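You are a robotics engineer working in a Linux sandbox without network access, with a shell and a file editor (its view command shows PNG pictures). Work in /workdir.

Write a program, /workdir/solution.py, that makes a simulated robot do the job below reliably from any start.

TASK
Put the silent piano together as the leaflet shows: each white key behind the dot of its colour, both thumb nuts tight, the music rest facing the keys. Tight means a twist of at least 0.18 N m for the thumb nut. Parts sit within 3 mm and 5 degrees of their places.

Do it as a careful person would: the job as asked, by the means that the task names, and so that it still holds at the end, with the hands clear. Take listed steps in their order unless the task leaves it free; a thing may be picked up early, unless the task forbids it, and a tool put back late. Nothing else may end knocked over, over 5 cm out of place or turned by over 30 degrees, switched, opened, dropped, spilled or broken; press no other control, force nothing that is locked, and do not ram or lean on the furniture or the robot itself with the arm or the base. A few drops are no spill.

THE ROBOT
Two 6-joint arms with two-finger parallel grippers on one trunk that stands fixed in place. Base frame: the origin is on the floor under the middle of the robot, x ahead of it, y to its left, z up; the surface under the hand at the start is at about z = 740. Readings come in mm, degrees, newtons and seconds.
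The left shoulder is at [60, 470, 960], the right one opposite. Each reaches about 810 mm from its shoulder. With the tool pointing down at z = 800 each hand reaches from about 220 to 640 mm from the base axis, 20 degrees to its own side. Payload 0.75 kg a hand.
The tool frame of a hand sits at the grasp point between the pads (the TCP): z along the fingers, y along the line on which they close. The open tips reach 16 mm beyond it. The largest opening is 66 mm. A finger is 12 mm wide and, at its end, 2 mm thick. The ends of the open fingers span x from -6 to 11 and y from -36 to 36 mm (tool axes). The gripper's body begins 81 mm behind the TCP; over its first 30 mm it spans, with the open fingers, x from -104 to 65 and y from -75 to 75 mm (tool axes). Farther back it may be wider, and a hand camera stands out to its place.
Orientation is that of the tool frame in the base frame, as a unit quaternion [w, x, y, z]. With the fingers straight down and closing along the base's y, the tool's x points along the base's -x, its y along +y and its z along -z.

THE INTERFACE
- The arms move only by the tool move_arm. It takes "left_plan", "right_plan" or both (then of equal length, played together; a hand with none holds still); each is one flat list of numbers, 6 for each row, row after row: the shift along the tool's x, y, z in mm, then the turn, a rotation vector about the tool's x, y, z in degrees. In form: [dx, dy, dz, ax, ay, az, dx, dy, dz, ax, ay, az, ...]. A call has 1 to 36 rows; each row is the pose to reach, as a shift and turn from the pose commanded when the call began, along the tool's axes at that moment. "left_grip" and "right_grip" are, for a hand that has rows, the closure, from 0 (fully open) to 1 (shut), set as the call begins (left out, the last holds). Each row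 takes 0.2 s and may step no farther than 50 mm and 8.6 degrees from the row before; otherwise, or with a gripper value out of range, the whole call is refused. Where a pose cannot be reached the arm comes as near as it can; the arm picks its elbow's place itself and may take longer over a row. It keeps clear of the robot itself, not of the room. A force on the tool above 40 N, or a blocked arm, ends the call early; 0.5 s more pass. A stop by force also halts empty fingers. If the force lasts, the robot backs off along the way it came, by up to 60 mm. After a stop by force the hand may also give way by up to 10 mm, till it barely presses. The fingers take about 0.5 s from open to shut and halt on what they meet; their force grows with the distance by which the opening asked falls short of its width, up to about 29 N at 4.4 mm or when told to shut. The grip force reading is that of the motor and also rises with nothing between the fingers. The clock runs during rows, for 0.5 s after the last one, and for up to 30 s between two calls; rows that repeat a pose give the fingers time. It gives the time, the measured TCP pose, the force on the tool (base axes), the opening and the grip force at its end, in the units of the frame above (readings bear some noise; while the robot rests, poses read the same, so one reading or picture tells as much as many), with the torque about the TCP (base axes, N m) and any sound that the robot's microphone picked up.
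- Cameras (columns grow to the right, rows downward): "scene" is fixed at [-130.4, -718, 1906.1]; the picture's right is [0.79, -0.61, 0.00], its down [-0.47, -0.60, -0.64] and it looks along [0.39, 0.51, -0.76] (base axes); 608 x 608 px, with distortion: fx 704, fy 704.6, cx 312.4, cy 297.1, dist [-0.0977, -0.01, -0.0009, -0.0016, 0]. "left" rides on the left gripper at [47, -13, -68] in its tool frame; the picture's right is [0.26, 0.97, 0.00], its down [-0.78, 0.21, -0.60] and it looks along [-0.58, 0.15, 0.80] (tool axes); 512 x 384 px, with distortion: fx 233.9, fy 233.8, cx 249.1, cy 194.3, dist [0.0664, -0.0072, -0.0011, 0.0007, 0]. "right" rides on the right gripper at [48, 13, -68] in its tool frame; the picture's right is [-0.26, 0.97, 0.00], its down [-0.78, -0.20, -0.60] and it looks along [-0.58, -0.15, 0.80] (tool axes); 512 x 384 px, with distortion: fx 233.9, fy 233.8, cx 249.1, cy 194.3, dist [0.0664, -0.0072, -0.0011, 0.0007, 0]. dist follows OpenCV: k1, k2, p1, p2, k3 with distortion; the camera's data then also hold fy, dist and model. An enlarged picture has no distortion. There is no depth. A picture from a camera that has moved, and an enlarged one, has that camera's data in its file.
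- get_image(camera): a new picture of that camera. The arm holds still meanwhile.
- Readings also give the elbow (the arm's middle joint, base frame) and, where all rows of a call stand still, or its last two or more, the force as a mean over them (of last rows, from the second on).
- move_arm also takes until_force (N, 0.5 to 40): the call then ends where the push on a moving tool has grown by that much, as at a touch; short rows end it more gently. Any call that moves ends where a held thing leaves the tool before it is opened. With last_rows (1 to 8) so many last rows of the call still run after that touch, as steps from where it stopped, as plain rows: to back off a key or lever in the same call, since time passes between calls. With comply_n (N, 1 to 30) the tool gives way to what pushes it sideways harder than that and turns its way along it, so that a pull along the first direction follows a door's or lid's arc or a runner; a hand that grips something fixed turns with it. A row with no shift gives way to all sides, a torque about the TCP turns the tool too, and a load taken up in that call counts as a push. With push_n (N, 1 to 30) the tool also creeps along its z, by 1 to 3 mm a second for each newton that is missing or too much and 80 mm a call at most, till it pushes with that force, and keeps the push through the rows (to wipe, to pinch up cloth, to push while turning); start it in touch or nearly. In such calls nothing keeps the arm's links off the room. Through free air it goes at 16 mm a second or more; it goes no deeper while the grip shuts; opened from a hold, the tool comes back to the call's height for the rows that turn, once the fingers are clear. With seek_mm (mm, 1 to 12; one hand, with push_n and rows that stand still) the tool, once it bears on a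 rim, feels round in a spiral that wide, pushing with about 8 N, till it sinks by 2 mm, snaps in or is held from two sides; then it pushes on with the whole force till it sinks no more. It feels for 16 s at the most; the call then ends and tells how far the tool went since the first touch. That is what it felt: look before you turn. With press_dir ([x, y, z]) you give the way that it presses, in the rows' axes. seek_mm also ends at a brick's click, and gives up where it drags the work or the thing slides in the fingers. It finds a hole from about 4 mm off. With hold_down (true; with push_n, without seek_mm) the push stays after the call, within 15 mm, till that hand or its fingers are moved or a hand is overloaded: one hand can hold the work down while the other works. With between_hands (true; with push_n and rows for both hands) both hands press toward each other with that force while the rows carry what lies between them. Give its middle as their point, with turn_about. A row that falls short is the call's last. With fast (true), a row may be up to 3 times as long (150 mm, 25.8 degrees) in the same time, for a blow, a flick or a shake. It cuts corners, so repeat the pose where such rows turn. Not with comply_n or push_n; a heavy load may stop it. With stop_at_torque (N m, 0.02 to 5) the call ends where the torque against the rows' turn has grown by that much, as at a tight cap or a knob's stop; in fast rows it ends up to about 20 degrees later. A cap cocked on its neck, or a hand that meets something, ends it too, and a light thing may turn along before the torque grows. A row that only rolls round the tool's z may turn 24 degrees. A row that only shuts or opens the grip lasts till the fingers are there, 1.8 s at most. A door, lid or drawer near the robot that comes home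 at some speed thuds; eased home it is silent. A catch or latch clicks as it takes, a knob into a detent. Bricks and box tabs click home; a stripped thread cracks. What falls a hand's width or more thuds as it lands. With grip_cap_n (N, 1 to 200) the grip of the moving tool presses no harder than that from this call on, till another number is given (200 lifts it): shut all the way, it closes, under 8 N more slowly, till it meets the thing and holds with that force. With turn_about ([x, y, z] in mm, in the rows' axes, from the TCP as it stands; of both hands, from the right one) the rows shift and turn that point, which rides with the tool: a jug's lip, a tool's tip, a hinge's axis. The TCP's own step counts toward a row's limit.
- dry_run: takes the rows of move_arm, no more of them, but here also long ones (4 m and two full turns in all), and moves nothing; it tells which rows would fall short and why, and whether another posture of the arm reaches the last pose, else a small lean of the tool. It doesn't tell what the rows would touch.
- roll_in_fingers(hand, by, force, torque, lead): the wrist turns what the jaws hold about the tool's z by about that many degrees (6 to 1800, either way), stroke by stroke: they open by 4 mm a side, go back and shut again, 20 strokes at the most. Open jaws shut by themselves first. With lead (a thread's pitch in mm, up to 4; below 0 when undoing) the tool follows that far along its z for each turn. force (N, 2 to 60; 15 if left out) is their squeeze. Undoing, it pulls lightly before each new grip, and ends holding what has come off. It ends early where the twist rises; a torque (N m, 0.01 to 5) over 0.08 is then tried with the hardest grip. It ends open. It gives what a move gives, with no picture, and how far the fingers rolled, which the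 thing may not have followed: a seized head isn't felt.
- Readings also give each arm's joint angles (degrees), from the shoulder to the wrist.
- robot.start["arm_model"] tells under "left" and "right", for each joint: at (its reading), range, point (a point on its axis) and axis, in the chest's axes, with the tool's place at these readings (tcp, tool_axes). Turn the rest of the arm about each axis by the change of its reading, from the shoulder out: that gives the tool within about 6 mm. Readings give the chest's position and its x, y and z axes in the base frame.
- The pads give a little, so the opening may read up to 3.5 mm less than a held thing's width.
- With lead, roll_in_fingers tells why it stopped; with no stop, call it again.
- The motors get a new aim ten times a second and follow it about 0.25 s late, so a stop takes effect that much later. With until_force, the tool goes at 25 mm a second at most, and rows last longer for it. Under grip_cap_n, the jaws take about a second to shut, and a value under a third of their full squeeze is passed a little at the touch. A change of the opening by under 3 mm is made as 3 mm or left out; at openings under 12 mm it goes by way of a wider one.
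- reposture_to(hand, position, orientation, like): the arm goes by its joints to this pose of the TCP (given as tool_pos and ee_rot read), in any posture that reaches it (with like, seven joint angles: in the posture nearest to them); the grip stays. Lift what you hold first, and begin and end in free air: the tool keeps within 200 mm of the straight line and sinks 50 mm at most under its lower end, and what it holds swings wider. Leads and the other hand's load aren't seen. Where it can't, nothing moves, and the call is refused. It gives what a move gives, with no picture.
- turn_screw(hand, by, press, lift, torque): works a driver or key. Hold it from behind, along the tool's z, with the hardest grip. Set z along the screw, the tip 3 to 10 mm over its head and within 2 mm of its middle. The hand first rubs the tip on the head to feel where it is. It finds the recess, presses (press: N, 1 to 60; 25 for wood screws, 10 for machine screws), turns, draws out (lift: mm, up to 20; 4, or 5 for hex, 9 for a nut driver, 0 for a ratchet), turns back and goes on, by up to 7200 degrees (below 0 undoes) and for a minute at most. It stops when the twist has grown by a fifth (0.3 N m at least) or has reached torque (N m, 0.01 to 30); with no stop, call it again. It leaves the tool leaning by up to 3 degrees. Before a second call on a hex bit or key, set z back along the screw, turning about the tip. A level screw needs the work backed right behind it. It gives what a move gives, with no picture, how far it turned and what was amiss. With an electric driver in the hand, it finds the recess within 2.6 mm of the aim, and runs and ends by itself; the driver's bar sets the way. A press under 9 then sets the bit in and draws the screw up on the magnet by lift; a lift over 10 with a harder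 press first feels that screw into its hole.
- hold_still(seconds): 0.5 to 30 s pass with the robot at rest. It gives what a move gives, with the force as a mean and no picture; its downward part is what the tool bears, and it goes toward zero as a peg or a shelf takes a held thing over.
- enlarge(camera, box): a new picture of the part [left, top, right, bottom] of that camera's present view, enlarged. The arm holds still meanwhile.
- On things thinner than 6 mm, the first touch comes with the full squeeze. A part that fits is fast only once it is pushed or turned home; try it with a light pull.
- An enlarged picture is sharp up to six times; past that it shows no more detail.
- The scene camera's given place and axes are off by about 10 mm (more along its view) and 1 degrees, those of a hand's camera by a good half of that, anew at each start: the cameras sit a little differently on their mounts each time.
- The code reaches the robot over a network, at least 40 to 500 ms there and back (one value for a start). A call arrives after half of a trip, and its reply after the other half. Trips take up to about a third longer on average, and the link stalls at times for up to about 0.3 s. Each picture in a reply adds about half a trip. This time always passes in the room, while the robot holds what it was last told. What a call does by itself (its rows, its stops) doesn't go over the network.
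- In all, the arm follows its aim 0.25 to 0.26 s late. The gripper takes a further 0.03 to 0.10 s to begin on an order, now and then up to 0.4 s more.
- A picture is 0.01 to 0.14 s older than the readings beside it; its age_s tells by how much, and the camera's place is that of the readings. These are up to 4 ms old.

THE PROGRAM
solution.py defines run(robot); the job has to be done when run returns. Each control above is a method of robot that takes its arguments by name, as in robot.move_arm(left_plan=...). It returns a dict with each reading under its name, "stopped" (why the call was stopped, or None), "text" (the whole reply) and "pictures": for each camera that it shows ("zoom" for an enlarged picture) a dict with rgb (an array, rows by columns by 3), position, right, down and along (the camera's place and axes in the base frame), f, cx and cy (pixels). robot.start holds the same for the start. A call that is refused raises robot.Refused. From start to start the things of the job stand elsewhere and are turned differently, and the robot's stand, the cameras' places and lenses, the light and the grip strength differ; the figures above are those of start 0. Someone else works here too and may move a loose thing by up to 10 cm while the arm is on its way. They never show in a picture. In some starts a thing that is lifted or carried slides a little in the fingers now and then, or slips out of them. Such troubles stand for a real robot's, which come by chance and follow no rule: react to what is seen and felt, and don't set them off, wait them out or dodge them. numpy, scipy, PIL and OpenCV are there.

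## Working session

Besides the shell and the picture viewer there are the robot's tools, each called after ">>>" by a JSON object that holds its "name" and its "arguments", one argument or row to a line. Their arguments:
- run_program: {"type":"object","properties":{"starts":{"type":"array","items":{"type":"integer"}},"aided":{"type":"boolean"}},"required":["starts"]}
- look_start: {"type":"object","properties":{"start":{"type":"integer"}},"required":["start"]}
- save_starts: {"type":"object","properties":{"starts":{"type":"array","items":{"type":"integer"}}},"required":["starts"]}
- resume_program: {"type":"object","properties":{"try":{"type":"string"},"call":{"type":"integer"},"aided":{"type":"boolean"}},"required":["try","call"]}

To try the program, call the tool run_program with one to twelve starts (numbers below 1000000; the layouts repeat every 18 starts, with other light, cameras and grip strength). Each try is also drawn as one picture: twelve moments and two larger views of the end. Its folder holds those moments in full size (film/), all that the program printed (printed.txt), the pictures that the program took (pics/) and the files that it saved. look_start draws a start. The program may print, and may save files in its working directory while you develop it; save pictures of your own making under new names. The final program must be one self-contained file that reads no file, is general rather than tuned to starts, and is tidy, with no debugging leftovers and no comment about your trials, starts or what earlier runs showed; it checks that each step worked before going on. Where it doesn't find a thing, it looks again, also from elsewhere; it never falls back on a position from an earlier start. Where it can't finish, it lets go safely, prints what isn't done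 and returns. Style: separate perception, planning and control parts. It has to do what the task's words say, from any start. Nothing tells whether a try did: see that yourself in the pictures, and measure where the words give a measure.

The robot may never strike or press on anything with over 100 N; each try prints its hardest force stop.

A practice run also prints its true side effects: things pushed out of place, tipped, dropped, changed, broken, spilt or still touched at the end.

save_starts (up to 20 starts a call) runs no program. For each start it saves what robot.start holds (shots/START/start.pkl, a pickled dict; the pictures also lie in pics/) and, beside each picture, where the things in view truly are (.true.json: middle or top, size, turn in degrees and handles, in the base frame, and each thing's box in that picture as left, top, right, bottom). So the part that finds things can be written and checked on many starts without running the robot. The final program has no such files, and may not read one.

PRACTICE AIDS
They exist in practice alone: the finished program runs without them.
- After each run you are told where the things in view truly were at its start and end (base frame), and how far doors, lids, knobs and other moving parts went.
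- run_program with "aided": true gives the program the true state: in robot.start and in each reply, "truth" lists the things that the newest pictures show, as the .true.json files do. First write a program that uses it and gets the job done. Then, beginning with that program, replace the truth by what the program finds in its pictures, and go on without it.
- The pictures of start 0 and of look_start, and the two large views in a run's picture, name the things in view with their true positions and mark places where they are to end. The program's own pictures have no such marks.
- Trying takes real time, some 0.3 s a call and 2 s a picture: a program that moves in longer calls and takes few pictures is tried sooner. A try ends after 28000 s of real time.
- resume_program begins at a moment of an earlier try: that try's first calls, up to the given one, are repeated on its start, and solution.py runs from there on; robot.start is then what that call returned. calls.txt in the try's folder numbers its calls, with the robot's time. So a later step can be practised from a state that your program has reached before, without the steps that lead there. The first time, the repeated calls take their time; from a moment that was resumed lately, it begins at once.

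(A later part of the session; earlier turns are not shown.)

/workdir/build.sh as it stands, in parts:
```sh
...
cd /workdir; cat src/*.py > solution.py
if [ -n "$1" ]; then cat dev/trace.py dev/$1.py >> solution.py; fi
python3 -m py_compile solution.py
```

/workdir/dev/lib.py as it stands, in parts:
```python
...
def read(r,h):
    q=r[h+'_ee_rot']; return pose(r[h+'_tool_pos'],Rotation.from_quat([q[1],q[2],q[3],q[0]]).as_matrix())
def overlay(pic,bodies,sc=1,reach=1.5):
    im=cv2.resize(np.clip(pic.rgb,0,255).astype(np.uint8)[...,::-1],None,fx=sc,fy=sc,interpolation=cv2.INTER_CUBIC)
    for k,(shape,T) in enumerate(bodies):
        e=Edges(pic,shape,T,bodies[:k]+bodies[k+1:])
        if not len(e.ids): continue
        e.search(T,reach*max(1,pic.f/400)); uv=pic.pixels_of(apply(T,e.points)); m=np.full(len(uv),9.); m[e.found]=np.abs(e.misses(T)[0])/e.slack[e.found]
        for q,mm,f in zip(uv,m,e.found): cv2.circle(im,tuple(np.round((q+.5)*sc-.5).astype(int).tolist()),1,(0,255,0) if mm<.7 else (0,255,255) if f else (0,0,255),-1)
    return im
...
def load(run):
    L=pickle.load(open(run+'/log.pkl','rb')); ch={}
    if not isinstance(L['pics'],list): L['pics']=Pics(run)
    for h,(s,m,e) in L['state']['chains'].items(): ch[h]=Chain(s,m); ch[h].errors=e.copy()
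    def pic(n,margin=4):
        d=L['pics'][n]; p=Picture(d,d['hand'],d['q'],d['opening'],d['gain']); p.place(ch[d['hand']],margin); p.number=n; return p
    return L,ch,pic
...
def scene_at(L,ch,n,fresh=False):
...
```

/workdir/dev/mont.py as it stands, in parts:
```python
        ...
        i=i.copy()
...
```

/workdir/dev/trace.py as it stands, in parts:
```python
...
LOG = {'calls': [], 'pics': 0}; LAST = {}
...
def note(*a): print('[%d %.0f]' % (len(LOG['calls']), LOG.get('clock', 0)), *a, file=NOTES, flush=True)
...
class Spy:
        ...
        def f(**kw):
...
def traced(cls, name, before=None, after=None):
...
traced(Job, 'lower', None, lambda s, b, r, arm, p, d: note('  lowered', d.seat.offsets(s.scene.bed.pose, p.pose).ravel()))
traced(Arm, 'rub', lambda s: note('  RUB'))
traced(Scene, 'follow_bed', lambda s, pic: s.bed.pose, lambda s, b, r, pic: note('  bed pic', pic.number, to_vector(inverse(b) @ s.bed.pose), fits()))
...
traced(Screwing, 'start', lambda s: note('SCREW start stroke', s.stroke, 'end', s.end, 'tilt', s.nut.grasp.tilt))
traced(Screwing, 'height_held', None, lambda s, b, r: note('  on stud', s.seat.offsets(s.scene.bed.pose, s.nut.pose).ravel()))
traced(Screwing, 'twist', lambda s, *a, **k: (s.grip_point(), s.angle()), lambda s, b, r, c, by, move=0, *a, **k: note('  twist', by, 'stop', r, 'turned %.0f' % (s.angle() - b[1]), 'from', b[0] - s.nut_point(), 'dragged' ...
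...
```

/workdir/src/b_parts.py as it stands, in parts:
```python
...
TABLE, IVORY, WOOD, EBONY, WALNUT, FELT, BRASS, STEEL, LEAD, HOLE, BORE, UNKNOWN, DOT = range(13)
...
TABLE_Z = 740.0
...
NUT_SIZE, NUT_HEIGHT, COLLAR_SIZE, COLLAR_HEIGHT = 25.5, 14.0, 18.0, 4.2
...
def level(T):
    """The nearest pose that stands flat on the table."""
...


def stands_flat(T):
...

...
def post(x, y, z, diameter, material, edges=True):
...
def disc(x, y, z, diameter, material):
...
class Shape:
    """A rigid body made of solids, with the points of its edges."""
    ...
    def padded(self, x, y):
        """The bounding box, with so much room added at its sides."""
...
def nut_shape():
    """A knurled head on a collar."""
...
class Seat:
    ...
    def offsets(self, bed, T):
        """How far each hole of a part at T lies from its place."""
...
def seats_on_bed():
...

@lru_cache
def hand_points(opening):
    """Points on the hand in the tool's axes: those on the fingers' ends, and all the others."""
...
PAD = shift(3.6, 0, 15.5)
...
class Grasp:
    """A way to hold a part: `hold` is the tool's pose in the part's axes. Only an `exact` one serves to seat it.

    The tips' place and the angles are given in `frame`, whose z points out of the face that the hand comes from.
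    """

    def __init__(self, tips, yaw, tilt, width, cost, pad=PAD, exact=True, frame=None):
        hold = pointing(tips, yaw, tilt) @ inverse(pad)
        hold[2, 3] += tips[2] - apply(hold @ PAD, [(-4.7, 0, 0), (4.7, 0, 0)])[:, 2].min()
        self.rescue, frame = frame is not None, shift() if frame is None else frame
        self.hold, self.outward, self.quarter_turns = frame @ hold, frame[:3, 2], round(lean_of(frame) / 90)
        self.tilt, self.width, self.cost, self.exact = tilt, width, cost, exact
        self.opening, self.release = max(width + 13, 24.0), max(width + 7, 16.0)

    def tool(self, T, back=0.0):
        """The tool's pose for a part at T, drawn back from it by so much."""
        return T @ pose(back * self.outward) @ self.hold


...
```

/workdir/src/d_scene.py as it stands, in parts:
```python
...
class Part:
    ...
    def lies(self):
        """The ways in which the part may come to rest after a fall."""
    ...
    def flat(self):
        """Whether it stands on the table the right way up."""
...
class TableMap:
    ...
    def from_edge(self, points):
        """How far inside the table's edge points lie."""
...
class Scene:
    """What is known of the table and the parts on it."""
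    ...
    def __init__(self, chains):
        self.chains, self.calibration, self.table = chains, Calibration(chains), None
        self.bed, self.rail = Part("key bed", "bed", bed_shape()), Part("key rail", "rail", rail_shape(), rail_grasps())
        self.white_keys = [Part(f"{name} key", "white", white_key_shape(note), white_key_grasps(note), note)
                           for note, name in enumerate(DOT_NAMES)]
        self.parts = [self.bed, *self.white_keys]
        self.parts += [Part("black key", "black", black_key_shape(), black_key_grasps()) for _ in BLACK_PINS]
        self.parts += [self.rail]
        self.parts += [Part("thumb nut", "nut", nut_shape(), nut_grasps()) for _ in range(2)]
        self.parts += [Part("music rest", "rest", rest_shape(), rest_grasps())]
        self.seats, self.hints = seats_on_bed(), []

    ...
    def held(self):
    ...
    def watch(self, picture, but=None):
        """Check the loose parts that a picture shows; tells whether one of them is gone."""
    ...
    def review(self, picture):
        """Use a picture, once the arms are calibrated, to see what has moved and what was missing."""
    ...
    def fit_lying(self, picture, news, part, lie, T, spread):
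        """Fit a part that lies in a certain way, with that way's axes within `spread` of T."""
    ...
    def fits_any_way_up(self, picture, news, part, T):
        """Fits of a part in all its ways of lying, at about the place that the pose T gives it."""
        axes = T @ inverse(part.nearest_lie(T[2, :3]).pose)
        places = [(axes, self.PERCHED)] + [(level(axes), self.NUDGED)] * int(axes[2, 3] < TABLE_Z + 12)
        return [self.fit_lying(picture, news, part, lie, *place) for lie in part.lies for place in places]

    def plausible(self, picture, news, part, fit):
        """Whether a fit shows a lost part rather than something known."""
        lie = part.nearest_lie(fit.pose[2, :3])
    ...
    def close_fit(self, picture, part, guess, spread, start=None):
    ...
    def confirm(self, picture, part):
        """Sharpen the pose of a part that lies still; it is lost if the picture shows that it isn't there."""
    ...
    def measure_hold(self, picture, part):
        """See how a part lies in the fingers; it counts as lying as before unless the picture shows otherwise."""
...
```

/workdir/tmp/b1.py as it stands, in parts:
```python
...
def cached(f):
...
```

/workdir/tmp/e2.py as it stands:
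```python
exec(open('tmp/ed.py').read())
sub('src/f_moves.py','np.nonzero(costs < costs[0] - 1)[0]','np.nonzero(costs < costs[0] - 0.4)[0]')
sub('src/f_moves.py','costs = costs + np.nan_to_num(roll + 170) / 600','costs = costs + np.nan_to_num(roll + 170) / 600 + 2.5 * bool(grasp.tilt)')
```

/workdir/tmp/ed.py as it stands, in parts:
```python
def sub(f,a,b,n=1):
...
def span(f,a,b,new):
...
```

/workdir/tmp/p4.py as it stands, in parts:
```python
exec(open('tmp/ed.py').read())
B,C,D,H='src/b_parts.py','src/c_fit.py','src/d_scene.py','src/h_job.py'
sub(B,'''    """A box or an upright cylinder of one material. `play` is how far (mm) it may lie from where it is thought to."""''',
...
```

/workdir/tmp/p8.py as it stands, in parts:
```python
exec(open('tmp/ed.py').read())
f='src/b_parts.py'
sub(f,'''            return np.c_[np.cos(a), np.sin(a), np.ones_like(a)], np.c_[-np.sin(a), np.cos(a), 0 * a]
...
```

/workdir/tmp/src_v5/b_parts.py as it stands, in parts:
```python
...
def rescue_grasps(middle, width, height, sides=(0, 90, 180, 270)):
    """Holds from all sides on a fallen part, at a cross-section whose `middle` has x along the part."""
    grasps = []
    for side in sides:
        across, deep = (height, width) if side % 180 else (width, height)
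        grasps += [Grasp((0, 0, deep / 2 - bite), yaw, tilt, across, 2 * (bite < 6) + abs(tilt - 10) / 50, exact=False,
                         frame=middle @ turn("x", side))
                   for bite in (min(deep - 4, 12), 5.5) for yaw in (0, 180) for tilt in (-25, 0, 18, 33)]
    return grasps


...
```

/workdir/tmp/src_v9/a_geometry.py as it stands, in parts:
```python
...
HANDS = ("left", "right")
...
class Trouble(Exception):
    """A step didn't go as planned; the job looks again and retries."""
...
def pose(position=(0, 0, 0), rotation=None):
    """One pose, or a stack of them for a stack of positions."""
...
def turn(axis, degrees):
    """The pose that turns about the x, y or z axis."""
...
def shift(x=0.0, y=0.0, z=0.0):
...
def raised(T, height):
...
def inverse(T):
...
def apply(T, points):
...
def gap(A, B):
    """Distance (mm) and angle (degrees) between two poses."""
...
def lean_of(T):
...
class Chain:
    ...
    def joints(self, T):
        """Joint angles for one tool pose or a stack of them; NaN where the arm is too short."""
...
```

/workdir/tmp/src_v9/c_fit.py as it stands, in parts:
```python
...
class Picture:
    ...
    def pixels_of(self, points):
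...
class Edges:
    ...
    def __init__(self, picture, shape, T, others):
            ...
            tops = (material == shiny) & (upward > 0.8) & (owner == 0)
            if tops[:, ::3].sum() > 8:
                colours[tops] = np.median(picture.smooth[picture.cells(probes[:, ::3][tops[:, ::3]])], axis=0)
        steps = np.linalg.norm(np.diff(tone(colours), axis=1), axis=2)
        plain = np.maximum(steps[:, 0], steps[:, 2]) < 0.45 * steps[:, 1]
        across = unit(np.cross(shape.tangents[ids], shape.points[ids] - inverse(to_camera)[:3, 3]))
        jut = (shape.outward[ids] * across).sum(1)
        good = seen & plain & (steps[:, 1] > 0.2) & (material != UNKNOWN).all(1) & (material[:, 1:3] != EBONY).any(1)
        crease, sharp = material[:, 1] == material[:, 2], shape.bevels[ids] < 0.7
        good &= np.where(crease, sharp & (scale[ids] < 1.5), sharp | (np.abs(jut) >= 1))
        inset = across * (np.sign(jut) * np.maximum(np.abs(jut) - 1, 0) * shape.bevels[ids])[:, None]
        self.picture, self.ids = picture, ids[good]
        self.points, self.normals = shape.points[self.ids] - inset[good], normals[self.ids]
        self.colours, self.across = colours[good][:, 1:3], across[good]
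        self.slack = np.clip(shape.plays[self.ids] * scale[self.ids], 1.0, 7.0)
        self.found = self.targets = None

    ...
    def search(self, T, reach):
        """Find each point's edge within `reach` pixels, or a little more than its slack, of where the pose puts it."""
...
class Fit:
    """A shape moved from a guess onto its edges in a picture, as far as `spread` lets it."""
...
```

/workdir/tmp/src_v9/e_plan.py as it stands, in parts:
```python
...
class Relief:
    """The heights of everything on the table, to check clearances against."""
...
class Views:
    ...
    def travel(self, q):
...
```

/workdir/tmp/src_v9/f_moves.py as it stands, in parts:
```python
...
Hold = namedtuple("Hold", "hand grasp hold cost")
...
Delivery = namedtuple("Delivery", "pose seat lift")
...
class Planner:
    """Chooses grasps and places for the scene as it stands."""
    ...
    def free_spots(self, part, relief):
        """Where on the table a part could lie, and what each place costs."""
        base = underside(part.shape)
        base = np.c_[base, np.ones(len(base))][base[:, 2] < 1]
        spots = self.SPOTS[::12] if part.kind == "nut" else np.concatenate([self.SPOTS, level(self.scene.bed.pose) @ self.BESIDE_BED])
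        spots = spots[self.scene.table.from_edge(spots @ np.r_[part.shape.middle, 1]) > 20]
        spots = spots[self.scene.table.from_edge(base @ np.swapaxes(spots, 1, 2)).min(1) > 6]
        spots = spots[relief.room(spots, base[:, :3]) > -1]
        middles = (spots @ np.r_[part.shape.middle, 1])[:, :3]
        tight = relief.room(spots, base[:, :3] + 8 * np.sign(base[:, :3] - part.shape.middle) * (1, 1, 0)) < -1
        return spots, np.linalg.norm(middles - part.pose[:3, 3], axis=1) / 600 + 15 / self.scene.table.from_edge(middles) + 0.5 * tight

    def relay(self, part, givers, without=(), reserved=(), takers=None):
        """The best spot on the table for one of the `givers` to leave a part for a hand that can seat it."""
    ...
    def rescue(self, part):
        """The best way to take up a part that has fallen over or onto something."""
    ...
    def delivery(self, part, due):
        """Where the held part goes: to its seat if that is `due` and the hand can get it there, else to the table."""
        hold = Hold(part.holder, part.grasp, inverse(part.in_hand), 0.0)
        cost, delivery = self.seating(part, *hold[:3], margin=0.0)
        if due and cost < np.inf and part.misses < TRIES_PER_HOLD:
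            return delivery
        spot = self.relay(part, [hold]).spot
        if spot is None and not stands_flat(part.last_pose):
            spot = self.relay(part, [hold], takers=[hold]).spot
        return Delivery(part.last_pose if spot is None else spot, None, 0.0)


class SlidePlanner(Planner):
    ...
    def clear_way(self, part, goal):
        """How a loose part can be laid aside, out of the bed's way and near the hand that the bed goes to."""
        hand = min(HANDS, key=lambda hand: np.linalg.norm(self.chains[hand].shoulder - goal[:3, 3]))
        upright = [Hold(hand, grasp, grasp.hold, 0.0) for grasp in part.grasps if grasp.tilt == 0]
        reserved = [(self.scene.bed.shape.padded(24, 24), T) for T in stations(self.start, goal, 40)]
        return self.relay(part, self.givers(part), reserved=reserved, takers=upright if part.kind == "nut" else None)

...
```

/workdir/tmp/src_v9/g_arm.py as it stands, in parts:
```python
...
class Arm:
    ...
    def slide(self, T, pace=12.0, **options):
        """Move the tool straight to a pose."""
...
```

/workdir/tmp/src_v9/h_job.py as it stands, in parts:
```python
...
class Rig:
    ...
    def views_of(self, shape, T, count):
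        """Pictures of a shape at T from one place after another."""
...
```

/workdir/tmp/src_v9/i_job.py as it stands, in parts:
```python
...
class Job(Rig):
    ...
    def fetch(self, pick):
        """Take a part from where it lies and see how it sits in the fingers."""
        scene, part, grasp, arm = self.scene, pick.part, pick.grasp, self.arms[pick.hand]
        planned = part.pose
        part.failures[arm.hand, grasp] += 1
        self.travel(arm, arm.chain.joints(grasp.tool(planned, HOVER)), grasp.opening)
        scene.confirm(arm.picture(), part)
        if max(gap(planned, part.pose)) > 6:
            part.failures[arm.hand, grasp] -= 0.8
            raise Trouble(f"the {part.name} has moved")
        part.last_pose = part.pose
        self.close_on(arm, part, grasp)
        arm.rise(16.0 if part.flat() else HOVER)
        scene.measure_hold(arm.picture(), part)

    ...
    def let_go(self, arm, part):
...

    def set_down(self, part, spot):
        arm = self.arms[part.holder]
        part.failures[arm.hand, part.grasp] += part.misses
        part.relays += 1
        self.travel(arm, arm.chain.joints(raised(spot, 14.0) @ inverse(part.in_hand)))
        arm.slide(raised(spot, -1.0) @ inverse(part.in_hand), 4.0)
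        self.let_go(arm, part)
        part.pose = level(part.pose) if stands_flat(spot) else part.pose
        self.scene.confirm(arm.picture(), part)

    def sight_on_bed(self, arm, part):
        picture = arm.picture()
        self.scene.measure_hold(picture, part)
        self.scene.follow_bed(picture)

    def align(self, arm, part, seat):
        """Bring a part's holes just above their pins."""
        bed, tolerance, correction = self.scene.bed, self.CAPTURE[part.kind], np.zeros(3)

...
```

View /workdir/tmp/v.png

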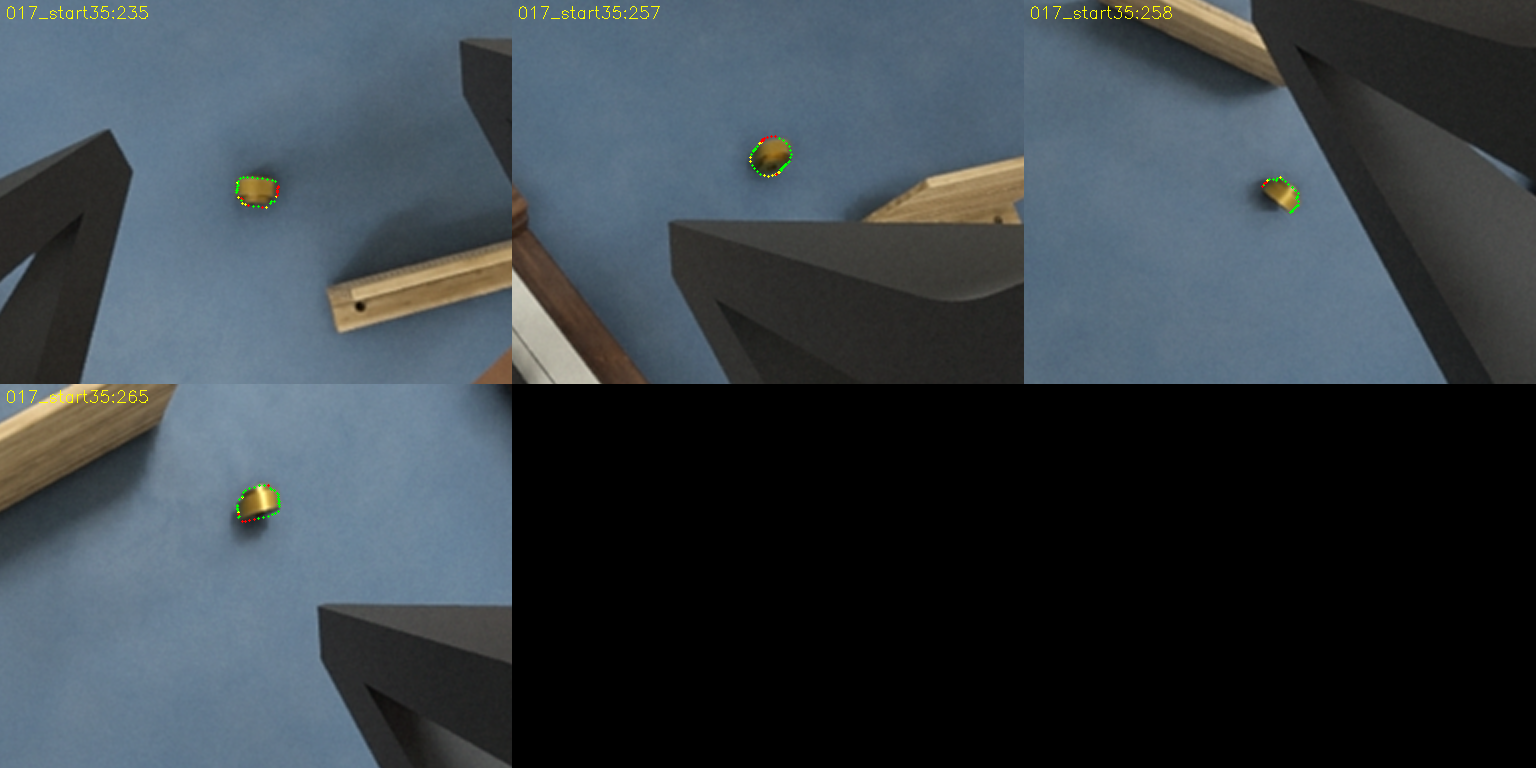

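```bash
cd /workdir && cat > tmp/z3.py <<'E'
exec(open('/workdir/dev/lib.py').read())
import re
new=nut_shape(); o=Shape([post(0,0,(0,NUT_HEIGHT),NUT_SIZE,BRASS),disc(0,0,NUT_HEIGHT,6.2,HOLE)])
keep=np.abs(o.tangents[:,2])<0.5
for a in('points','tangents','outward','sizes','bevels','plays'): setattr(o,a,getattr(o,a)[keep])
R={}
for run in sorted(glob.glob('runs/017_*'))[int(sys.argv[1])::2]:
    L,ch,pic=load(run); N=open(run+'/notes.txt').read(); 
    items=[('confirm',int(n)) for n in re.findall(r'confirm thumb nut pic (\d+)',N)]
    first=min([n for _,n in items],default=9999)
    items+=[('hold',int(n)) for n in re.findall(r'hold pic (\d+)',N) if int(n)>first][:12]
    items+=[('stud',int(n)) for n in re.findall(r'on_stud pic (\d+) \d',N)][::4]
    for kind,n in items:
        try: p=pic(n); sc=scene_at(L,ch,n)
        except Exception: continue
        tool=ch[p.hand].tool(p.q); ns=[q for q in sc.parts if q.kind=='nut' and q.seat is None and q.pose is not None]
        if not ns: continue
        nut=min(ns,key=lambda q:gap(q.pose,tool)[0])
        if kind=='hold' and sc.held() is not None and sc.held().kind!='nut': continue
        if kind=='hold' and nut.in_hand is None: continue
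        row=[]; T0,I0=nut.pose,nut.in_hand
        for sh in(o,new):
            nut.shape,nut.pose,nut.in_hand=sh,T0,I0; F=[]; cf=Scene.close_fit
            def spy(s,*a): f=cf(s,*a); F.append(f); return f
            Scene.close_fit=spy
            if kind=='hold': sc.measure_hold(p,nut); f=max(F,key=Fit.merit)
            else: f=sc.close_fit(p,nut,T0,sc.AT_REST if kind=='confirm' else sc.ON_STUD); nut.pose=f.pose
            Scene.close_fit=cf; row.append(np.r_[nut.pose[:3,3],nut.pose[:2,2]*57,f.count,f.share])
        nut.shape=new; R.setdefault(kind,[]).append(row)
for k,r in R.items():
    r=np.array(r); d=r[:,1,:5]-r[:,0,:5]; print(k,len(r),'diff mean',d.mean(0),'sd',d.std(0),'count',r[...,5].mean(0),'share',r[...,6].mean(0),'p10',np.percentile(r[...,6],10,axis=0),'lean',np.linalg.norm(r[...,3:5],axis=2).mean(0))
E
python3 tmp/z3.py 0 & python3 tmp/z3.py 1; wait
```

```text
confirm 21 diff mean [-0.01  0.   -0.    0.    0.  ] sd [0.04 0.02 0.04 0.   0.  ] count [50.48 66.81] share [1.   0.89] p10 [1.   0.84] lean [0.01 0.01]
hold 54 diff mean [-0.02 -0.   -0.02  0.01  0.01] sd [0.11 0.03 0.1  0.13 0.03] count [34.59 44.48] share [0.98 0.93] p10 [0.97 0.87] lean [0.39 0.41]
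stud 39 diff mean [ 0.02 -0.01  0.01  0.   -0.  ] sd [0.07 0.04 0.07 0.01 0.  ] count [49.23 64.72] share [0.98 0.88] p10 [0.96 0.82] lean [0.14 0.14]
confirm 22 diff mean [-0.   -0.01 -0.01  0.    0.  ] sd [0.03 0.02 0.04 0.   0.  ] count [51.77 60.32] share [1.   0.83] p10 [1.   0.77] lean [0.   0.01]
hold 58 diff mean [ 0.04  0.    0.03  0.   -0.01] sd [0.09 0.08 0.1  0.03 0.04] count [35.14 45.19] share [0.99 0.93] p10 [0.97 0.88] lean [0.66 0.66]
stud 60 diff mean [-0.01 -0.09  0.03 -0.   -0.01] sd [0.06 0.08 0.05 0.01 0.01] count [50.03 68.02] share [1.   0.89] p10 [0.98 0.83] lean [0.18 0.18]
```

```bash
cd /workdir && cat > tmp/z4.py <<'E'
exec(open('/workdir/dev/lib.py').read())
import re
ims=[]
for run in sorted(glob.glob('runs/017_*'))[1:9]:
    L,ch,pic=load(run); N=open(run+'/notes.txt').read(); n=int(re.findall(r'confirm thumb nut pic (\d+)',N)[0]); p=pic(n); sc=scene_at(L,ch,n)
    tool=ch[p.hand].tool(p.q); nut=min([q for q in sc.parts if q.kind=='nut' and q.seat is None and q.pose is not None],key=lambda q:gap(q.pose,tool)[0])
    sc.confirm(p,nut); im=overlay(p,[(nut.shape,nut.pose)],4); w=170; c=np.round(4*p.pixels_of(apply(nut.pose,(0,0,7)))).astype(int)
    ims.append(np.pad(im,((400,400),(400,400),(0,0)))[c[1]+400-w:c[1]+400+w,c[0]+400-w:c[0]+400+w])
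cv2.imwrite('tmp/v.png',np.vstack([np.hstack(ims[:4]),np.hstack(ims[4:])]))
E
python3 tmp/z4.py
```

```text
(no output)
```

View /workdir/tmp/v.png

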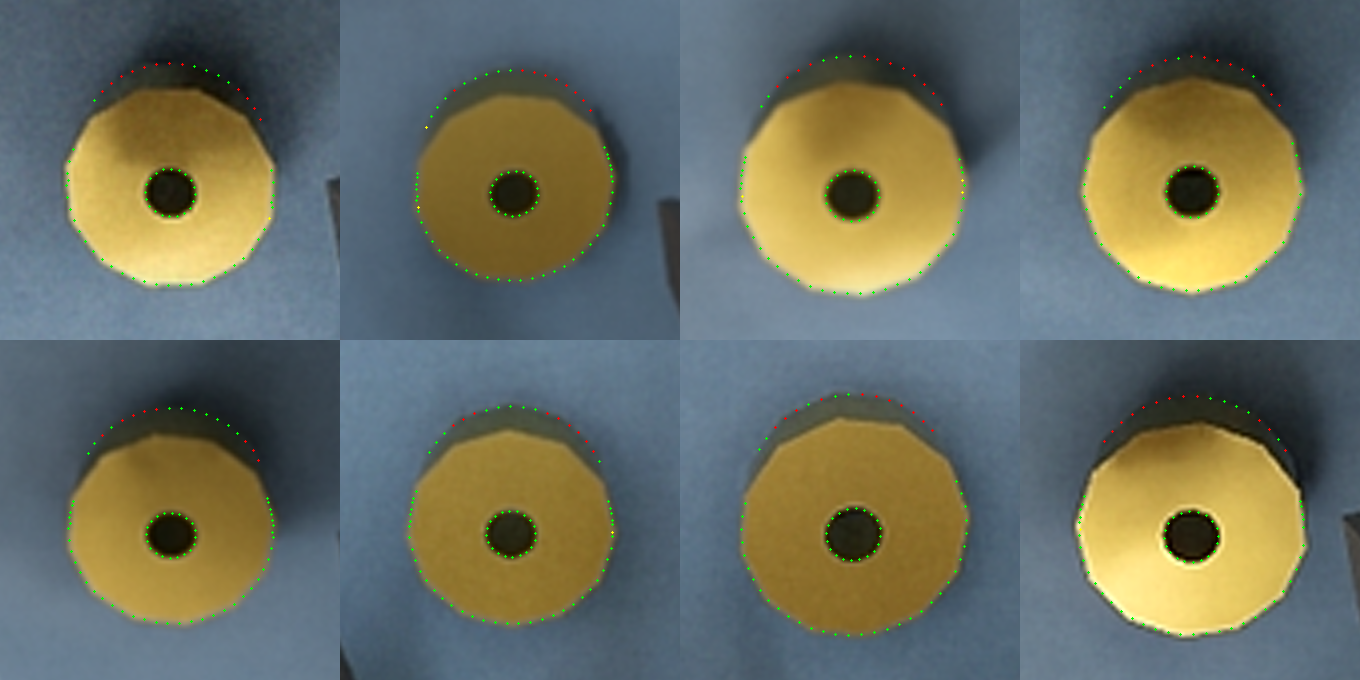

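```bash
cd /workdir && cat > tmp/p9.py <<'E'
exec(open('tmp/ed.py').read())
sub('src/c_fit.py','''        crease, sharp =''','''        good &= (material != BRASS).all(1) | (shape.outward[ids] @ T[2, :3] > -0.5)
        crease, sharp =''')
E
python3 tmp/p9.py; (python3 tmp/z3.py 0 & python3 tmp/z3.py 1; wait); K=2 python3 tmp/f4.py 017_start35:164 017_start35:235 017_start35:257 017_start35:258 017_start35:265 2>&1 | tail -20
```

```text
confirm 21 diff mean [ 0.    0.    0.01  0.   -0.  ] sd [0.02 0.01 0.02 0.   0.  ] count [50.48 56.9 ] share [1. 1.] p10 [1. 1.] lean [0.01 0.01]
hold 54 diff mean [ 0.  0.  0. -0.  0.] sd [0.01 0.   0.01 0.   0.  ] count [34.59 34.63] share [0.98 0.98] p10 [0.97 0.97] lean [0.39 0.39]
stud 39 diff mean [-0. -0. -0. -0.  0.] sd [0.02 0.01 0.03 0.   0.  ] count [49.23 52.95] share [0.98 0.97] p10 [0.96 0.93] lean [0.14 0.14]
confirm 22 diff mean [ 0.01 -0.    0.01  0.    0.  ] sd [0.02 0.02 0.02 0.   0.  ] count [51.77 54.64] share [1.   0.99] p10 [1. 1.] lean [0. 0.]
hold 58 diff mean [-0. -0. -0.  0. -0.] sd [0.01 0.   0.01 0.01 0.  ] count [35.14 35.29] share [0.99 0.99] p10 [0.97 0.97] lean [0.66 0.66]
stud 60 diff mean [-0.01 -0.02  0.01 -0.   -0.  ] sd [0.03 0.02 0.02 0.   0.  ] count [50.03 54.42] share [1.   0.94] p10 [0.98 0.76] lean [0.18 0.18]
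017_start35:164 thumb nut 2.8s FOUND [ 448. -394.  753.] [-0. -1.  0.]
    28 0.90 True ov 0.00 news 0.67 raw 0.67 [1.] [ 448. -395.  753.] [0. 1. 0.]
    26 0.93 True ov 0.00 news 0.75 raw 0.75 [1.] [ 448. -394.  753.] [-0. -1.  0.]
017_start35:235 thumb nut 2.6s hint
    24 0.62 True ov 0.00 news 0.66 raw 0.66 [1.] [ 447. -396.  753.] [-0. -1. -0.]
    24 0.62 True ov 0.00 news 0.74 raw 0.74 [1.] [ 448. -396.  753.] [0. 1. 0.]
017_start35:257 thumb nut 3.0s FOUND [ 455. -403.  740.] [ 0. -0.  1.]
    34 0.79 True ov 0.00 news 0.31 raw 0.31 [1.] [ 455. -403.  740.] [ 0. -0.  1.]
    36 0.78 True ov 0.00 news -0.22 raw -0.22 [1.] [ 456. -407.  754.] [ 0. -0. -1.]
017_start35:258 thumb nut 2.3s FOUND [ 448. -396.  753.] [-0.  1.  0.]
    27 0.82 True ov 0.00 news 0.50 raw 0.50 [1.] [ 447. -396.  753.] [-0.  1.  0.]
    28 0.85 True ov 0.00 news 0.49 raw 0.49 [1.] [ 448. -396.  753.] [-0.  1.  0.]
017_start35:265 thumb nut 2.5s FOUND [ 447. -395.  753.] [-0. -1.  0.]
    34 0.92 True ov 0.00 news 0.40 raw 0.40 [1.] [ 447. -395.  753.] [-0. -1.  0.]
    33 0.89 True ov 0.00 news 0.38 raw 0.38 [1.] [ 447. -395.  752.] [ 0. -1.  0.]
mem 219
```

```bash
cd /workdir && cat > tmp/p10.py <<'E'
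exec(open('tmp/ed.py').read())
f='src/b_parts.py'
sub(f,'''    The tips' place and the angles are given in `frame`, whose z points out of the face that the hand comes from.
    """

    def __init__(self, tips, yaw, tilt, width, cost, pad=PAD, exact=True, frame=None):''','''    The tips' place and the angles are given in `frame`, whose z points out of the face that the hand comes from.
    A part that is held from its side or bottom goes to the other hand, unless it can be laid down as in `landing`.
    """

    def __init__(self, tips, yaw, tilt, width, cost, pad=PAD, exact=True, frame=None, landing=None):''')
sub(f,'''        self.hold, self.outward, self.quarter_turns = frame @ hold, frame[:3, 2], round(lean_of(frame) / 90)
''','''        self.hold, self.outward, self.landing = frame @ hold, frame[:3, 2], shift() if landing is None else landing
        self.quarter_turns = round(lean_of(frame) / 90) if landing is None else 0
''')
span(f,'''@lru_cache
def nut_grasps():''',None,'''def nut_rescues():
    """Holds across a fallen nut's rim by which one hand can lay it down a quarter turn nearer to upright."""
    middle, grasps = shift(z=(NUT_HEIGHT + COLLAR_HEIGHT) / 2), []
    for side, slant, yaw in product(range(0, 360, 30), (45, 90, 135), (0, 180)):
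        axes = middle @ turn("z", side)
        landing = shift() if slant == 45 else shift(z=NUT_SIZE / 2) @ turn("y", -90) @ inverse(axes)
        grasps.append(Grasp((0, 0, -4.5), yaw, -4, NUT_SIZE, 12.0 * (slant > 45), exact=False,
                            frame=axes @ turn("y", slant), landing=landing))
    return grasps


@lru_cache
def nut_grasps():
    """An upright hand has the nut on its roll axis; a leaning one has it across the middle of the pads."""
    return [Grasp((0, 0, 3.5), yaw, -tilt, NUT_SIZE, tilt / 6 + bool(tilt), PAD @ shift(z=-2) if tilt else shift(z=15.5))
            for yaw in range(0, 360, 30) for tilt in (0, 8, 14, 20, 26, 32, 37)] + nut_rescues()
''')
f='src/d_scene.py'
sub(f,'''        places = [(axes, self.PERCHED)] + [(level(axes), self.NUDGED)] * int(axes[2, 3] < TABLE_Z + 12)
        return [self.fit_lying(picture, news, part, lie, *place) for lie in part.lies for place in places]
''','''        places = [(axes, self.PERCHED)] + [(level(axes), self.NUDGED)] * int(axes[2, 3] < TABLE_Z + 12)
        if part.kind == "nut":
            places += [(places[-1][0] @ turn("z", yaw), self.NUDGED) for yaw in range(30, 180, 30)]
        return [self.fit_lying(picture, news, part, lie, *place) for lie in part.lies for place in places]
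''')
sub(f,'self.seats, self.hints = seats_on_bed(), []','self.seats, self.hints, self.bad_spots = seats_on_bed(), [], []')
f='src/f_moves.py'
sub(f,'''        spots = self.SPOTS[::12] if part.kind == "nut" else np.concatenate([self.SPOTS, level(self.scene.bed.pose) @ self.BESIDE_BED])
''','''        spots = np.concatenate([self.SPOTS, level(self.scene.bed.pose) @ self.BESIDE_BED])
        spots = self.SPOTS[::1 if part.holder else 12] if part.kind == "nut" else spots
''')
sub(f,'''        return spots, np.linalg.norm(middles - part.pose[:3, 3], axis=1) / 600 + 15 / self.scene.table.from_edge(middles) + 0.5 * tight
''','''        costs = np.linalg.norm(middles - part.pose[:3, 3], axis=1) / 600 + 15 / self.scene.table.from_edge(middles) + 0.5 * tight
        return spots, costs + sum(3.0 * (np.linalg.norm(middles - spot, axis=1) < 90) for spot in self.scene.bad_spots)
''')
sub(f,'''        spot = self.relay(part, [hold]).spot
        if spot is None and not stands_flat(part.last_pose):
            spot = self.relay(part, [hold], takers=[hold]).spot
        return Delivery(part.last_pose if spot is None else spot, None, 0.0)
''','''        landing, takers = part.grasp.landing, None
        if not stands_flat(raised(landing, TABLE_Z)):
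            takers = [Hold(hand, grasp, landing @ grasp.hold, grasp.cost) for hand, grasp in product(HANDS, part.grasps)
                      if grasp.rescue and landing[2, :3] @ grasp.outward > 0.7]
        hold = hold._replace(hold=landing @ hold.hold)
        spot = self.relay(part, [hold], takers=takers).spot
        if spot is None and not stands_flat(part.last_pose):
            spot = self.relay(part, [hold], takers=[hold]).spot
        return Delivery(part.last_pose if spot is None else spot @ landing, None, 0.0)
''')
sub(f,'''for grasp in part.grasps if grasp.tilt == 0]''','''for grasp in part.grasps if grasp.exact and grasp.tilt == 0]''')
f='src/i_job.py'
sub(f,'''        scene.confirm(arm.picture(), part)
        if max(gap(planned, part.pose)) > 6:
            part.failures[arm.hand, grasp] -= 0.8
            raise Trouble(f"the {part.name} has moved")
''','''        picture = arm.picture()
        scene.confirm(picture, part)
        if max(gap(planned, part.pose)) > 6 or scene.watch(picture, but=part):
            part.failures[arm.hand, grasp] -= 0.8
            raise Trouble(f"the {part.name} or its neighbour has moved")
''')
span(f,'    def set_down(self, part, spot):','    def sight_on_bed','''    def set_down(self, part, spot):
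        """Lay the held part on the table. If it doesn't come to lie flat there, look what is in the way."""
        scene, arm = self.scene, self.arms[part.holder]
        part.failures[arm.hand, part.grasp] += part.misses
        part.relays += 1
        self.travel(arm, arm.chain.joints(raised(spot, 14.0) @ inverse(part.in_hand)))
        arm.slide(raised(spot, -1.0) @ inverse(part.in_hand), 4.0)
        self.let_go(arm, part)
        part.pose = level(part.pose) if stands_flat(spot) else part.pose
        with suppress(Trouble):
            scene.confirm(arm.picture(), part)
        if part.pose is None or (stands_flat(spot) and not part.flat()):
            scene.bad_spots.append(apply(spot, part.shape.middle))
            for picture in self.views_of(part.shape.padded(60, 40), spot, 1):
                scene.review(picture)
            raise Trouble(f"the {part.name} doesn't lie as it was put down")

''')
f='dev/trace.py'
sub(f,"traced(Arm, 'rub', lambda s: note('  RUB'))","traced(Arm, 'rub', lambda s, c: note('  RUB'))\ntraced(Arm, 'haul', lambda s, T: s.tool(), lambda s, b, r, T: note('  haul', (T - b)[:3, 3], 'went', (s.tool() - b)[:3, 3], 'give', s.give, 'open', s.opening, 'force', np.round(LOG['calls'][-1][2].get(s.hand + '_contact_force', 0))))\ntraced(Job, 'tow', None, lambda s, b, r, *a: note('  tow', r))")
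sub(f,"traced(Screwing, 'height_held', None, lambda s, b, r: note('  on stud', s.seat.offsets(s.scene.bed.pose, s.nut.pose).ravel()))","traced(Screwing, 'held_at', None, lambda s, b, r: note('  on stud', r))")
E
python3 tmp/p10.py; grep -n "def raised" -A6 src/a_geometry.py; grep -n "def pointing" -A8 src/a_geometry.py; cat > tmp/z5.py <<'E'
import sys; ARGS=sys.argv[1:]; __name__='lib'
exec(open('/workdir/tmp/b1.py').read())
rng=np.random.default_rng(int(ARGS[0]))
for k in range(int(ARGS[0]),int(ARGS[0])+3):
  sc=cached(sorted(glob.glob('cache/*.pkl'))[k]); nut=[p for p in sc.parts if p.kind=='nut'][0]
  for trial in range(5):
    nut.holder=None; pl=Planner(sc); spots,_=pl.free_spots(nut,Relief(sc,[nut])); spots=spots[(spots[:,1,3]<0)&(spots[:,0,3]<560)]
    nut.pose=nut.last_pose=spots[rng.integers(len(spots))]@turn('z',rng.uniform(0,360))@nut.lies[rng.integers(1,4)].pose; out=[nut.pose[:2,3].round(),round(lean_of(nut.pose))]; t=time.time()
    for step in range(4):
        pick=Planner(sc).rescue(nut)
        if not pick.hand: out.append('NONE'); break
        nut.holder,nut.grasp,nut.in_hand=pick.hand,pick.grasp,inverse(pick.grasp.hold); nut.last_pose=nut.pose
        d=Planner(sc).delivery(nut,True); nut.pose,nut.holder=d.pose,None; out.append('%s slant %d cost %.1f -> %s lean %d z %.0f'%(pick.hand,np.degrees(np.arccos(pick.grasp.outward[2])).round(),pick.cost,d.pose[:2,3].round(),round(lean_of(d.pose)),d.pose[2,3]))
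        if nut.flat(): break
    print(*out,'%.0fs'%(time.time()-t),sep=' | ',flush=True)
E
python3 tmp/z5.py 0 & python3 tmp/z5.py 5 > tmp/o2; wait; cat tmp/o2
```

```text
50:def raised(T, height):
51-    return shift(z=height) @ T
52-
53-
54-def inverse(T):
55-    return pose(-T[:3, :3].T @ T[:3, 3], T[:3, :3].T)
56-
125:def pointing(position, yaw=0.0, tilt=0.0, roll=0.0):
126-    """A tool pose with the fingers down, the camera toward `yaw` and the tips tilted that way."""
127-    return pose(position) @ turn("z", yaw) @ turn("x", roll) @ turn("y", -tilt) @ turn("x", 180)
128-
129-
130-class Chain:
131-    """Kinematics of one arm with its elbow up.
132-
133-    `errors` holds what the readings don't tell: six joint offsets, the camera's
[ 511. -224.] | 180 | NONE | 0s
[ 356. -372.] | 90 | right slant 45 cost 1.2 -> [ 355. -364.] lean 0 z 740 | 1s
[ 307. -245.] | 90 | right slant 90 cost 3.6 -> [ 298. -244.] lean 90 z 753 | right slant 45 cost 1.2 -> [ 303. -252.] lean 0 z 740 | 1s
[ 407. -280.] | 180 | NONE | 0s
[ 459. -392.] | 180 | NONE | 0s
[ 329. -300.] | 90 | NONE | 0s
[ 353. -104.] | 90 | right slant 45 cost 1.2 -> [ 355. -112.] lean 0 z 740 | 1s
[ 478. -305.] | 90 | right slant 45 cost 1.7 -> [ 485. -308.] lean 0 z 740 | 1s
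[ 253. -399.] | 90 | right slant 135 cost 4.8 -> [ 360. -384.] lean 90 z 753 | right slant 45 cost 1.2 -> [ 355. -392.] lean 0 z 740 | 1s
[ 255. -413.] | 90 | NONE | 0s
[ 360. -313.] | 90 | right slant 45 cost 1.2 -> [ 381. -308.] lean 0 z 740 | 1s
[ 309. -425.] | 90 | right slant 90 cost 4.1 -> [ 402. -400.] lean 90 z 753 | right slant 45 cost 1.2 -> [ 407. -392.] lean 0 z 740 | 1s
[ 329. -252.] | 180 | NONE | 0s
[ 356. -188.] | 90 | right slant 90 cost 3.6 -> [ 360. -204.] lean 90 z 753 | right slant 45 cost 1.2 -> [ 355. -196.] lean 0 z 740 | 1s
[335. -33.] | 90 | left slant 45 cost 1.3 -> [355.   0.] lean 0 z 740 | 1s
[ 466. -417.] | 90 | right slant 90 cost 3.6 -> [ 464. -412.] lean 90 z 753 | right slant 45 cost 1.2 -> [ 459. -420.] lean 0 z 740 | 1s
[ 381. -308.] | 180 | NONE | 0s
[ 542. -274.] | 90 | right slant 45 cost 1.2 -> [ 537. -280.] lean 0 z 740 | 1s
[ 407. -280.] | 180 | NONE | 0s
[ 251. -428.] | 90 | NONE | 0s
[ 277. -280.] | 180 | NONE | 0s
[277. -56.] | 180 | NONE | 0s
[ 283. -416.] | 90 | NONE | 0s
[ 251. -140.] | 180 | NONE | 0s
[ 430. -301.] | 90 | right slant 45 cost 1.2 -> [ 433. -308.] lean 0 z 740 | 1s
[ 537. -364.] | 180 | NONE | 0s
[ 326. -189.] | 90 | right slant 90 cost 3.6 -> [ 337. -201.] lean 90 z 753 | right slant 45 cost 1.2 -> [ 329. -196.] lean 0 z 740 | 0s
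[ 335. -163.] | 90 | right slant 90 cost 3.6 -> [ 334. -176.] lean 90 z 753 | right slant 45 cost 1.2 -> [ 329. -168.] lean 0 z 740 | 1s
[ 324. -230.] | 90 | right slant 90 cost 3.6 -> [ 334. -232.] lean 90 z 753 | right slant 45 cost 1.2 -> [ 329. -224.] lean 0 z 740 | 1s
[ 510. -356.] | 90 | right slant 45 cost 1.2 -> [ 511. -364.] lean 0 z 740 | 1s
```

```bash
cd /workdir && cat > tmp/p11.py <<'E'
exec(open('tmp/ed.py').read())
f='src/b_parts.py'
sub(f,'''    middle, grasps = shift(z=(NUT_HEIGHT + COLLAR_HEIGHT) / 2), []
    for side, slant, yaw in product(range(0, 360, 30), (45, 90, 135), (0, 180)):
        axes = middle @ turn("z", side)
''','''    grasps = []
    for side, (slant, height), yaw in product(range(0, 360, 30), ((45, 9.5), (90, 9.0), (135, 4.5)), (0, 180)):
        axes = shift(z=height) @ turn("z", side)
''')
E
python3 tmp/p11.py; python3 tmp/z5.py 0 & python3 tmp/z5.py 5 > tmp/o2; wait; cat tmp/o2 | grep -v "| 90 |"; ls cache | wc -l
```

```text
[ 511. -224.] | 180 | right slant 135 cost 4.8 -> [ 483. -276.] lean 90 z 753 | right slant 45 cost 1.2 -> [ 485. -280.] lean 0 z 740 | 1s
[ 356. -372.] | 90 | right slant 45 cost 1.2 -> [ 355. -364.] lean 0 z 740 | 1s
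[ 307. -245.] | 90 | right slant 90 cost 3.6 -> [ 294. -252.] lean 90 z 753 | right slant 45 cost 1.2 -> [ 303. -252.] lean 0 z 740 | 1s
[ 407. -280.] | 180 | right slant 135 cost 4.8 -> [ 403. -278.] lean 90 z 753 | right slant 45 cost 1.2 -> [ 407. -280.] lean 0 z 740 | 1s
[ 459. -392.] | 180 | right slant 135 cost 4.8 -> [ 457. -388.] lean 90 z 753 | right slant 45 cost 1.2 -> [ 459. -392.] lean 0 z 740 | 1s
[ 329. -300.] | 90 | NONE | 0s
[ 353. -104.] | 90 | right slant 45 cost 1.2 -> [ 355. -112.] lean 0 z 740 | 1s
[ 478. -305.] | 90 | right slant 45 cost 1.7 -> [ 485. -308.] lean 0 z 740 | 1s
[ 253. -399.] | 90 | right slant 135 cost 4.8 -> [ 357. -388.] lean 90 z 753 | right slant 45 cost 1.2 -> [ 355. -392.] lean 0 z 740 | 1s
[ 255. -413.] | 90 | NONE | 0s
[ 360. -313.] | 90 | right slant 45 cost 1.2 -> [ 381. -308.] lean 0 z 740 | 0s
[ 309. -425.] | 90 | right slant 90 cost 4.1 -> [ 402. -400.] lean 90 z 753 | right slant 45 cost 1.2 -> [ 407. -392.] lean 0 z 740 | 1s
[ 329. -252.] | 180 | right slant 135 cost 4.8 -> [ 385. -310.] lean 90 z 753 | right slant 45 cost 1.2 -> [ 407. -308.] lean 0 z 740 | 1s
[ 356. -188.] | 90 | right slant 90 cost 3.6 -> [ 360. -204.] lean 90 z 753 | right slant 45 cost 1.2 -> [ 355. -196.] lean 0 z 740 | 1s
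[335. -33.] | 90 | left slant 45 cost 1.3 -> [355.   0.] lean 0 z 740 | 0s
[ 381. -308.] | 180 | right slant 135 cost 4.8 -> [ 403. -306.] lean 90 z 753 | right slant 45 cost 1.2 -> [ 407. -308.] lean 0 z 740 | 1s
[ 407. -280.] | 180 | right slant 135 cost 4.8 -> [ 403. -306.] lean 90 z 753 | right slant 45 cost 1.2 -> [ 407. -308.] lean 0 z 740 | 1s
[ 277. -280.] | 180 | right slant 135 cost 4.8 -> [ 325. -278.] lean 90 z 753 | right slant 45 cost 1.2 -> [ 329. -280.] lean 0 z 740 | 1s
[277. -56.] | 180 | right slant 135 cost 5.1 -> [ 376. -280.] lean 90 z 753 | right slant 45 cost 1.2 -> [ 381. -280.] lean 0 z 740 | 1s
[ 251. -140.] | 180 | right slant 135 cost 4.8 -> [ 307. -254.] lean 90 z 753 | right slant 45 cost 1.2 -> [ 329. -252.] lean 0 z 740 | 1s
[ 537. -364.] | 180 | right slant 135 cost 4.8 -> [ 511. -396.] lean 90 z 753 | right slant 45 cost 1.2 -> [ 511. -392.] lean 0 z 740 | 1s
18
```

```bash
cd /workdir && python3 - <<'E'
import glob,re,collections
C=collections.Counter()
for r in sorted(glob.glob('runs/01[467]_*')):
    try: N=open(r+'/notes.txt').read().split('\n')
    except: continue
    cur=None; out=[]; k=0
    for l in N:
        m=re.search(r'FETCH (\w+ \w+)',l)
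        if m: cur=m.group(1); k+=1
        if re.search(r'move_arm .*(left the|slipp|leaves|lost)',l) : out.append('%s#%d'%(cur,k)); C[cur.split()[-1] if cur and 'black' not in cur else cur]+=1
    print(r[5:],k,out)
print(C)
E
grep -h "move_arm [^N]" runs/017_*/notes.txt | sed 's/^\[[0-9 ]*\] //' | cut -c1-70 | sed 's/[0-9.]\+/N/g' | sort | uniq -c | sort -rn | head
```

```text
014_start0 22 ['black key#10', 'black key#14']
014_start1 21 []
014_start10 19 []
014_start11 38 ['blue key#8', 'teal key#13']
014_start2 25 ['black key#13']
014_start3 16 ['black key#15']
014_start4 27 ['purple key#10']
014_start5 16 []
014_start6 0 []
014_start7 36 []
014_start8 7 []
014_start9 44 ['green key#4', 'key rail#30', 'thumb nut#41']
016_start0 33 ['yellow key#3', 'black key#14', 'black key#15', 'black key#20', 'black key#23']
016_start10 24 ['thumb nut#21', 'thumb nut#21']
016_start12 23 []
016_start13 25 ['pink key#8']
016_start14 20 []
016_start15 24 ['thumb nut#20']
016_start16 36 ['orange key#3', 'red key#13']
016_start17 34 ['green key#6']
016_start3 21 []
016_start6 26 ['purple key#3']
016_start8 26 ['orange key#6', 'black key#18']
016_start9 28 ['black key#17', 'key rail#22', 'thumb nut#26']
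017_start18 28 ['yellow key#3', 'black key#17', 'key rail#23', 'thumb nut#26']
017_start19 25 ['thumb nut#21']
017_start20 26 ['thumb nut#24']
017_start21 26 []
017_start22 25 []
017_start23 28 ['thumb nut#24']
017_start25 26 ['thumb nut#23']
017_start27 27 ['teal key#13']
017_start28 24 ['red key#4', 'purple key#11']
017_start29 53 []
017_start34 22 []
017_start35 27 ['blue key#1', 'black key#16']
Counter({'key': 16, 'black key': 12, 'nut': 10, 'rail': 3})
     10 move_arm stopped in row N (right hand): the torque grew by the amount 
      5 move_arm stopped in row N (right hand): the torque grew by the amount
      5 move_arm stopped in row N (left hand): the held thing left the tool; t
      4 move_arm stopped in row N (right hand): the held thing left the tool; 
      3 move_arm stopped in row N (right hand): the held thing left the tool;
      1 move_arm stopped in row N (right hand): the force on the tool passed i
      1 move_arm stopped in row N (right hand): the force on the tool passed 
      1 move_arm stopped in row N (left hand): the torque grew by the amount a
      1 move_arm stopped in row N (left hand): the held thing left the tool; 
```

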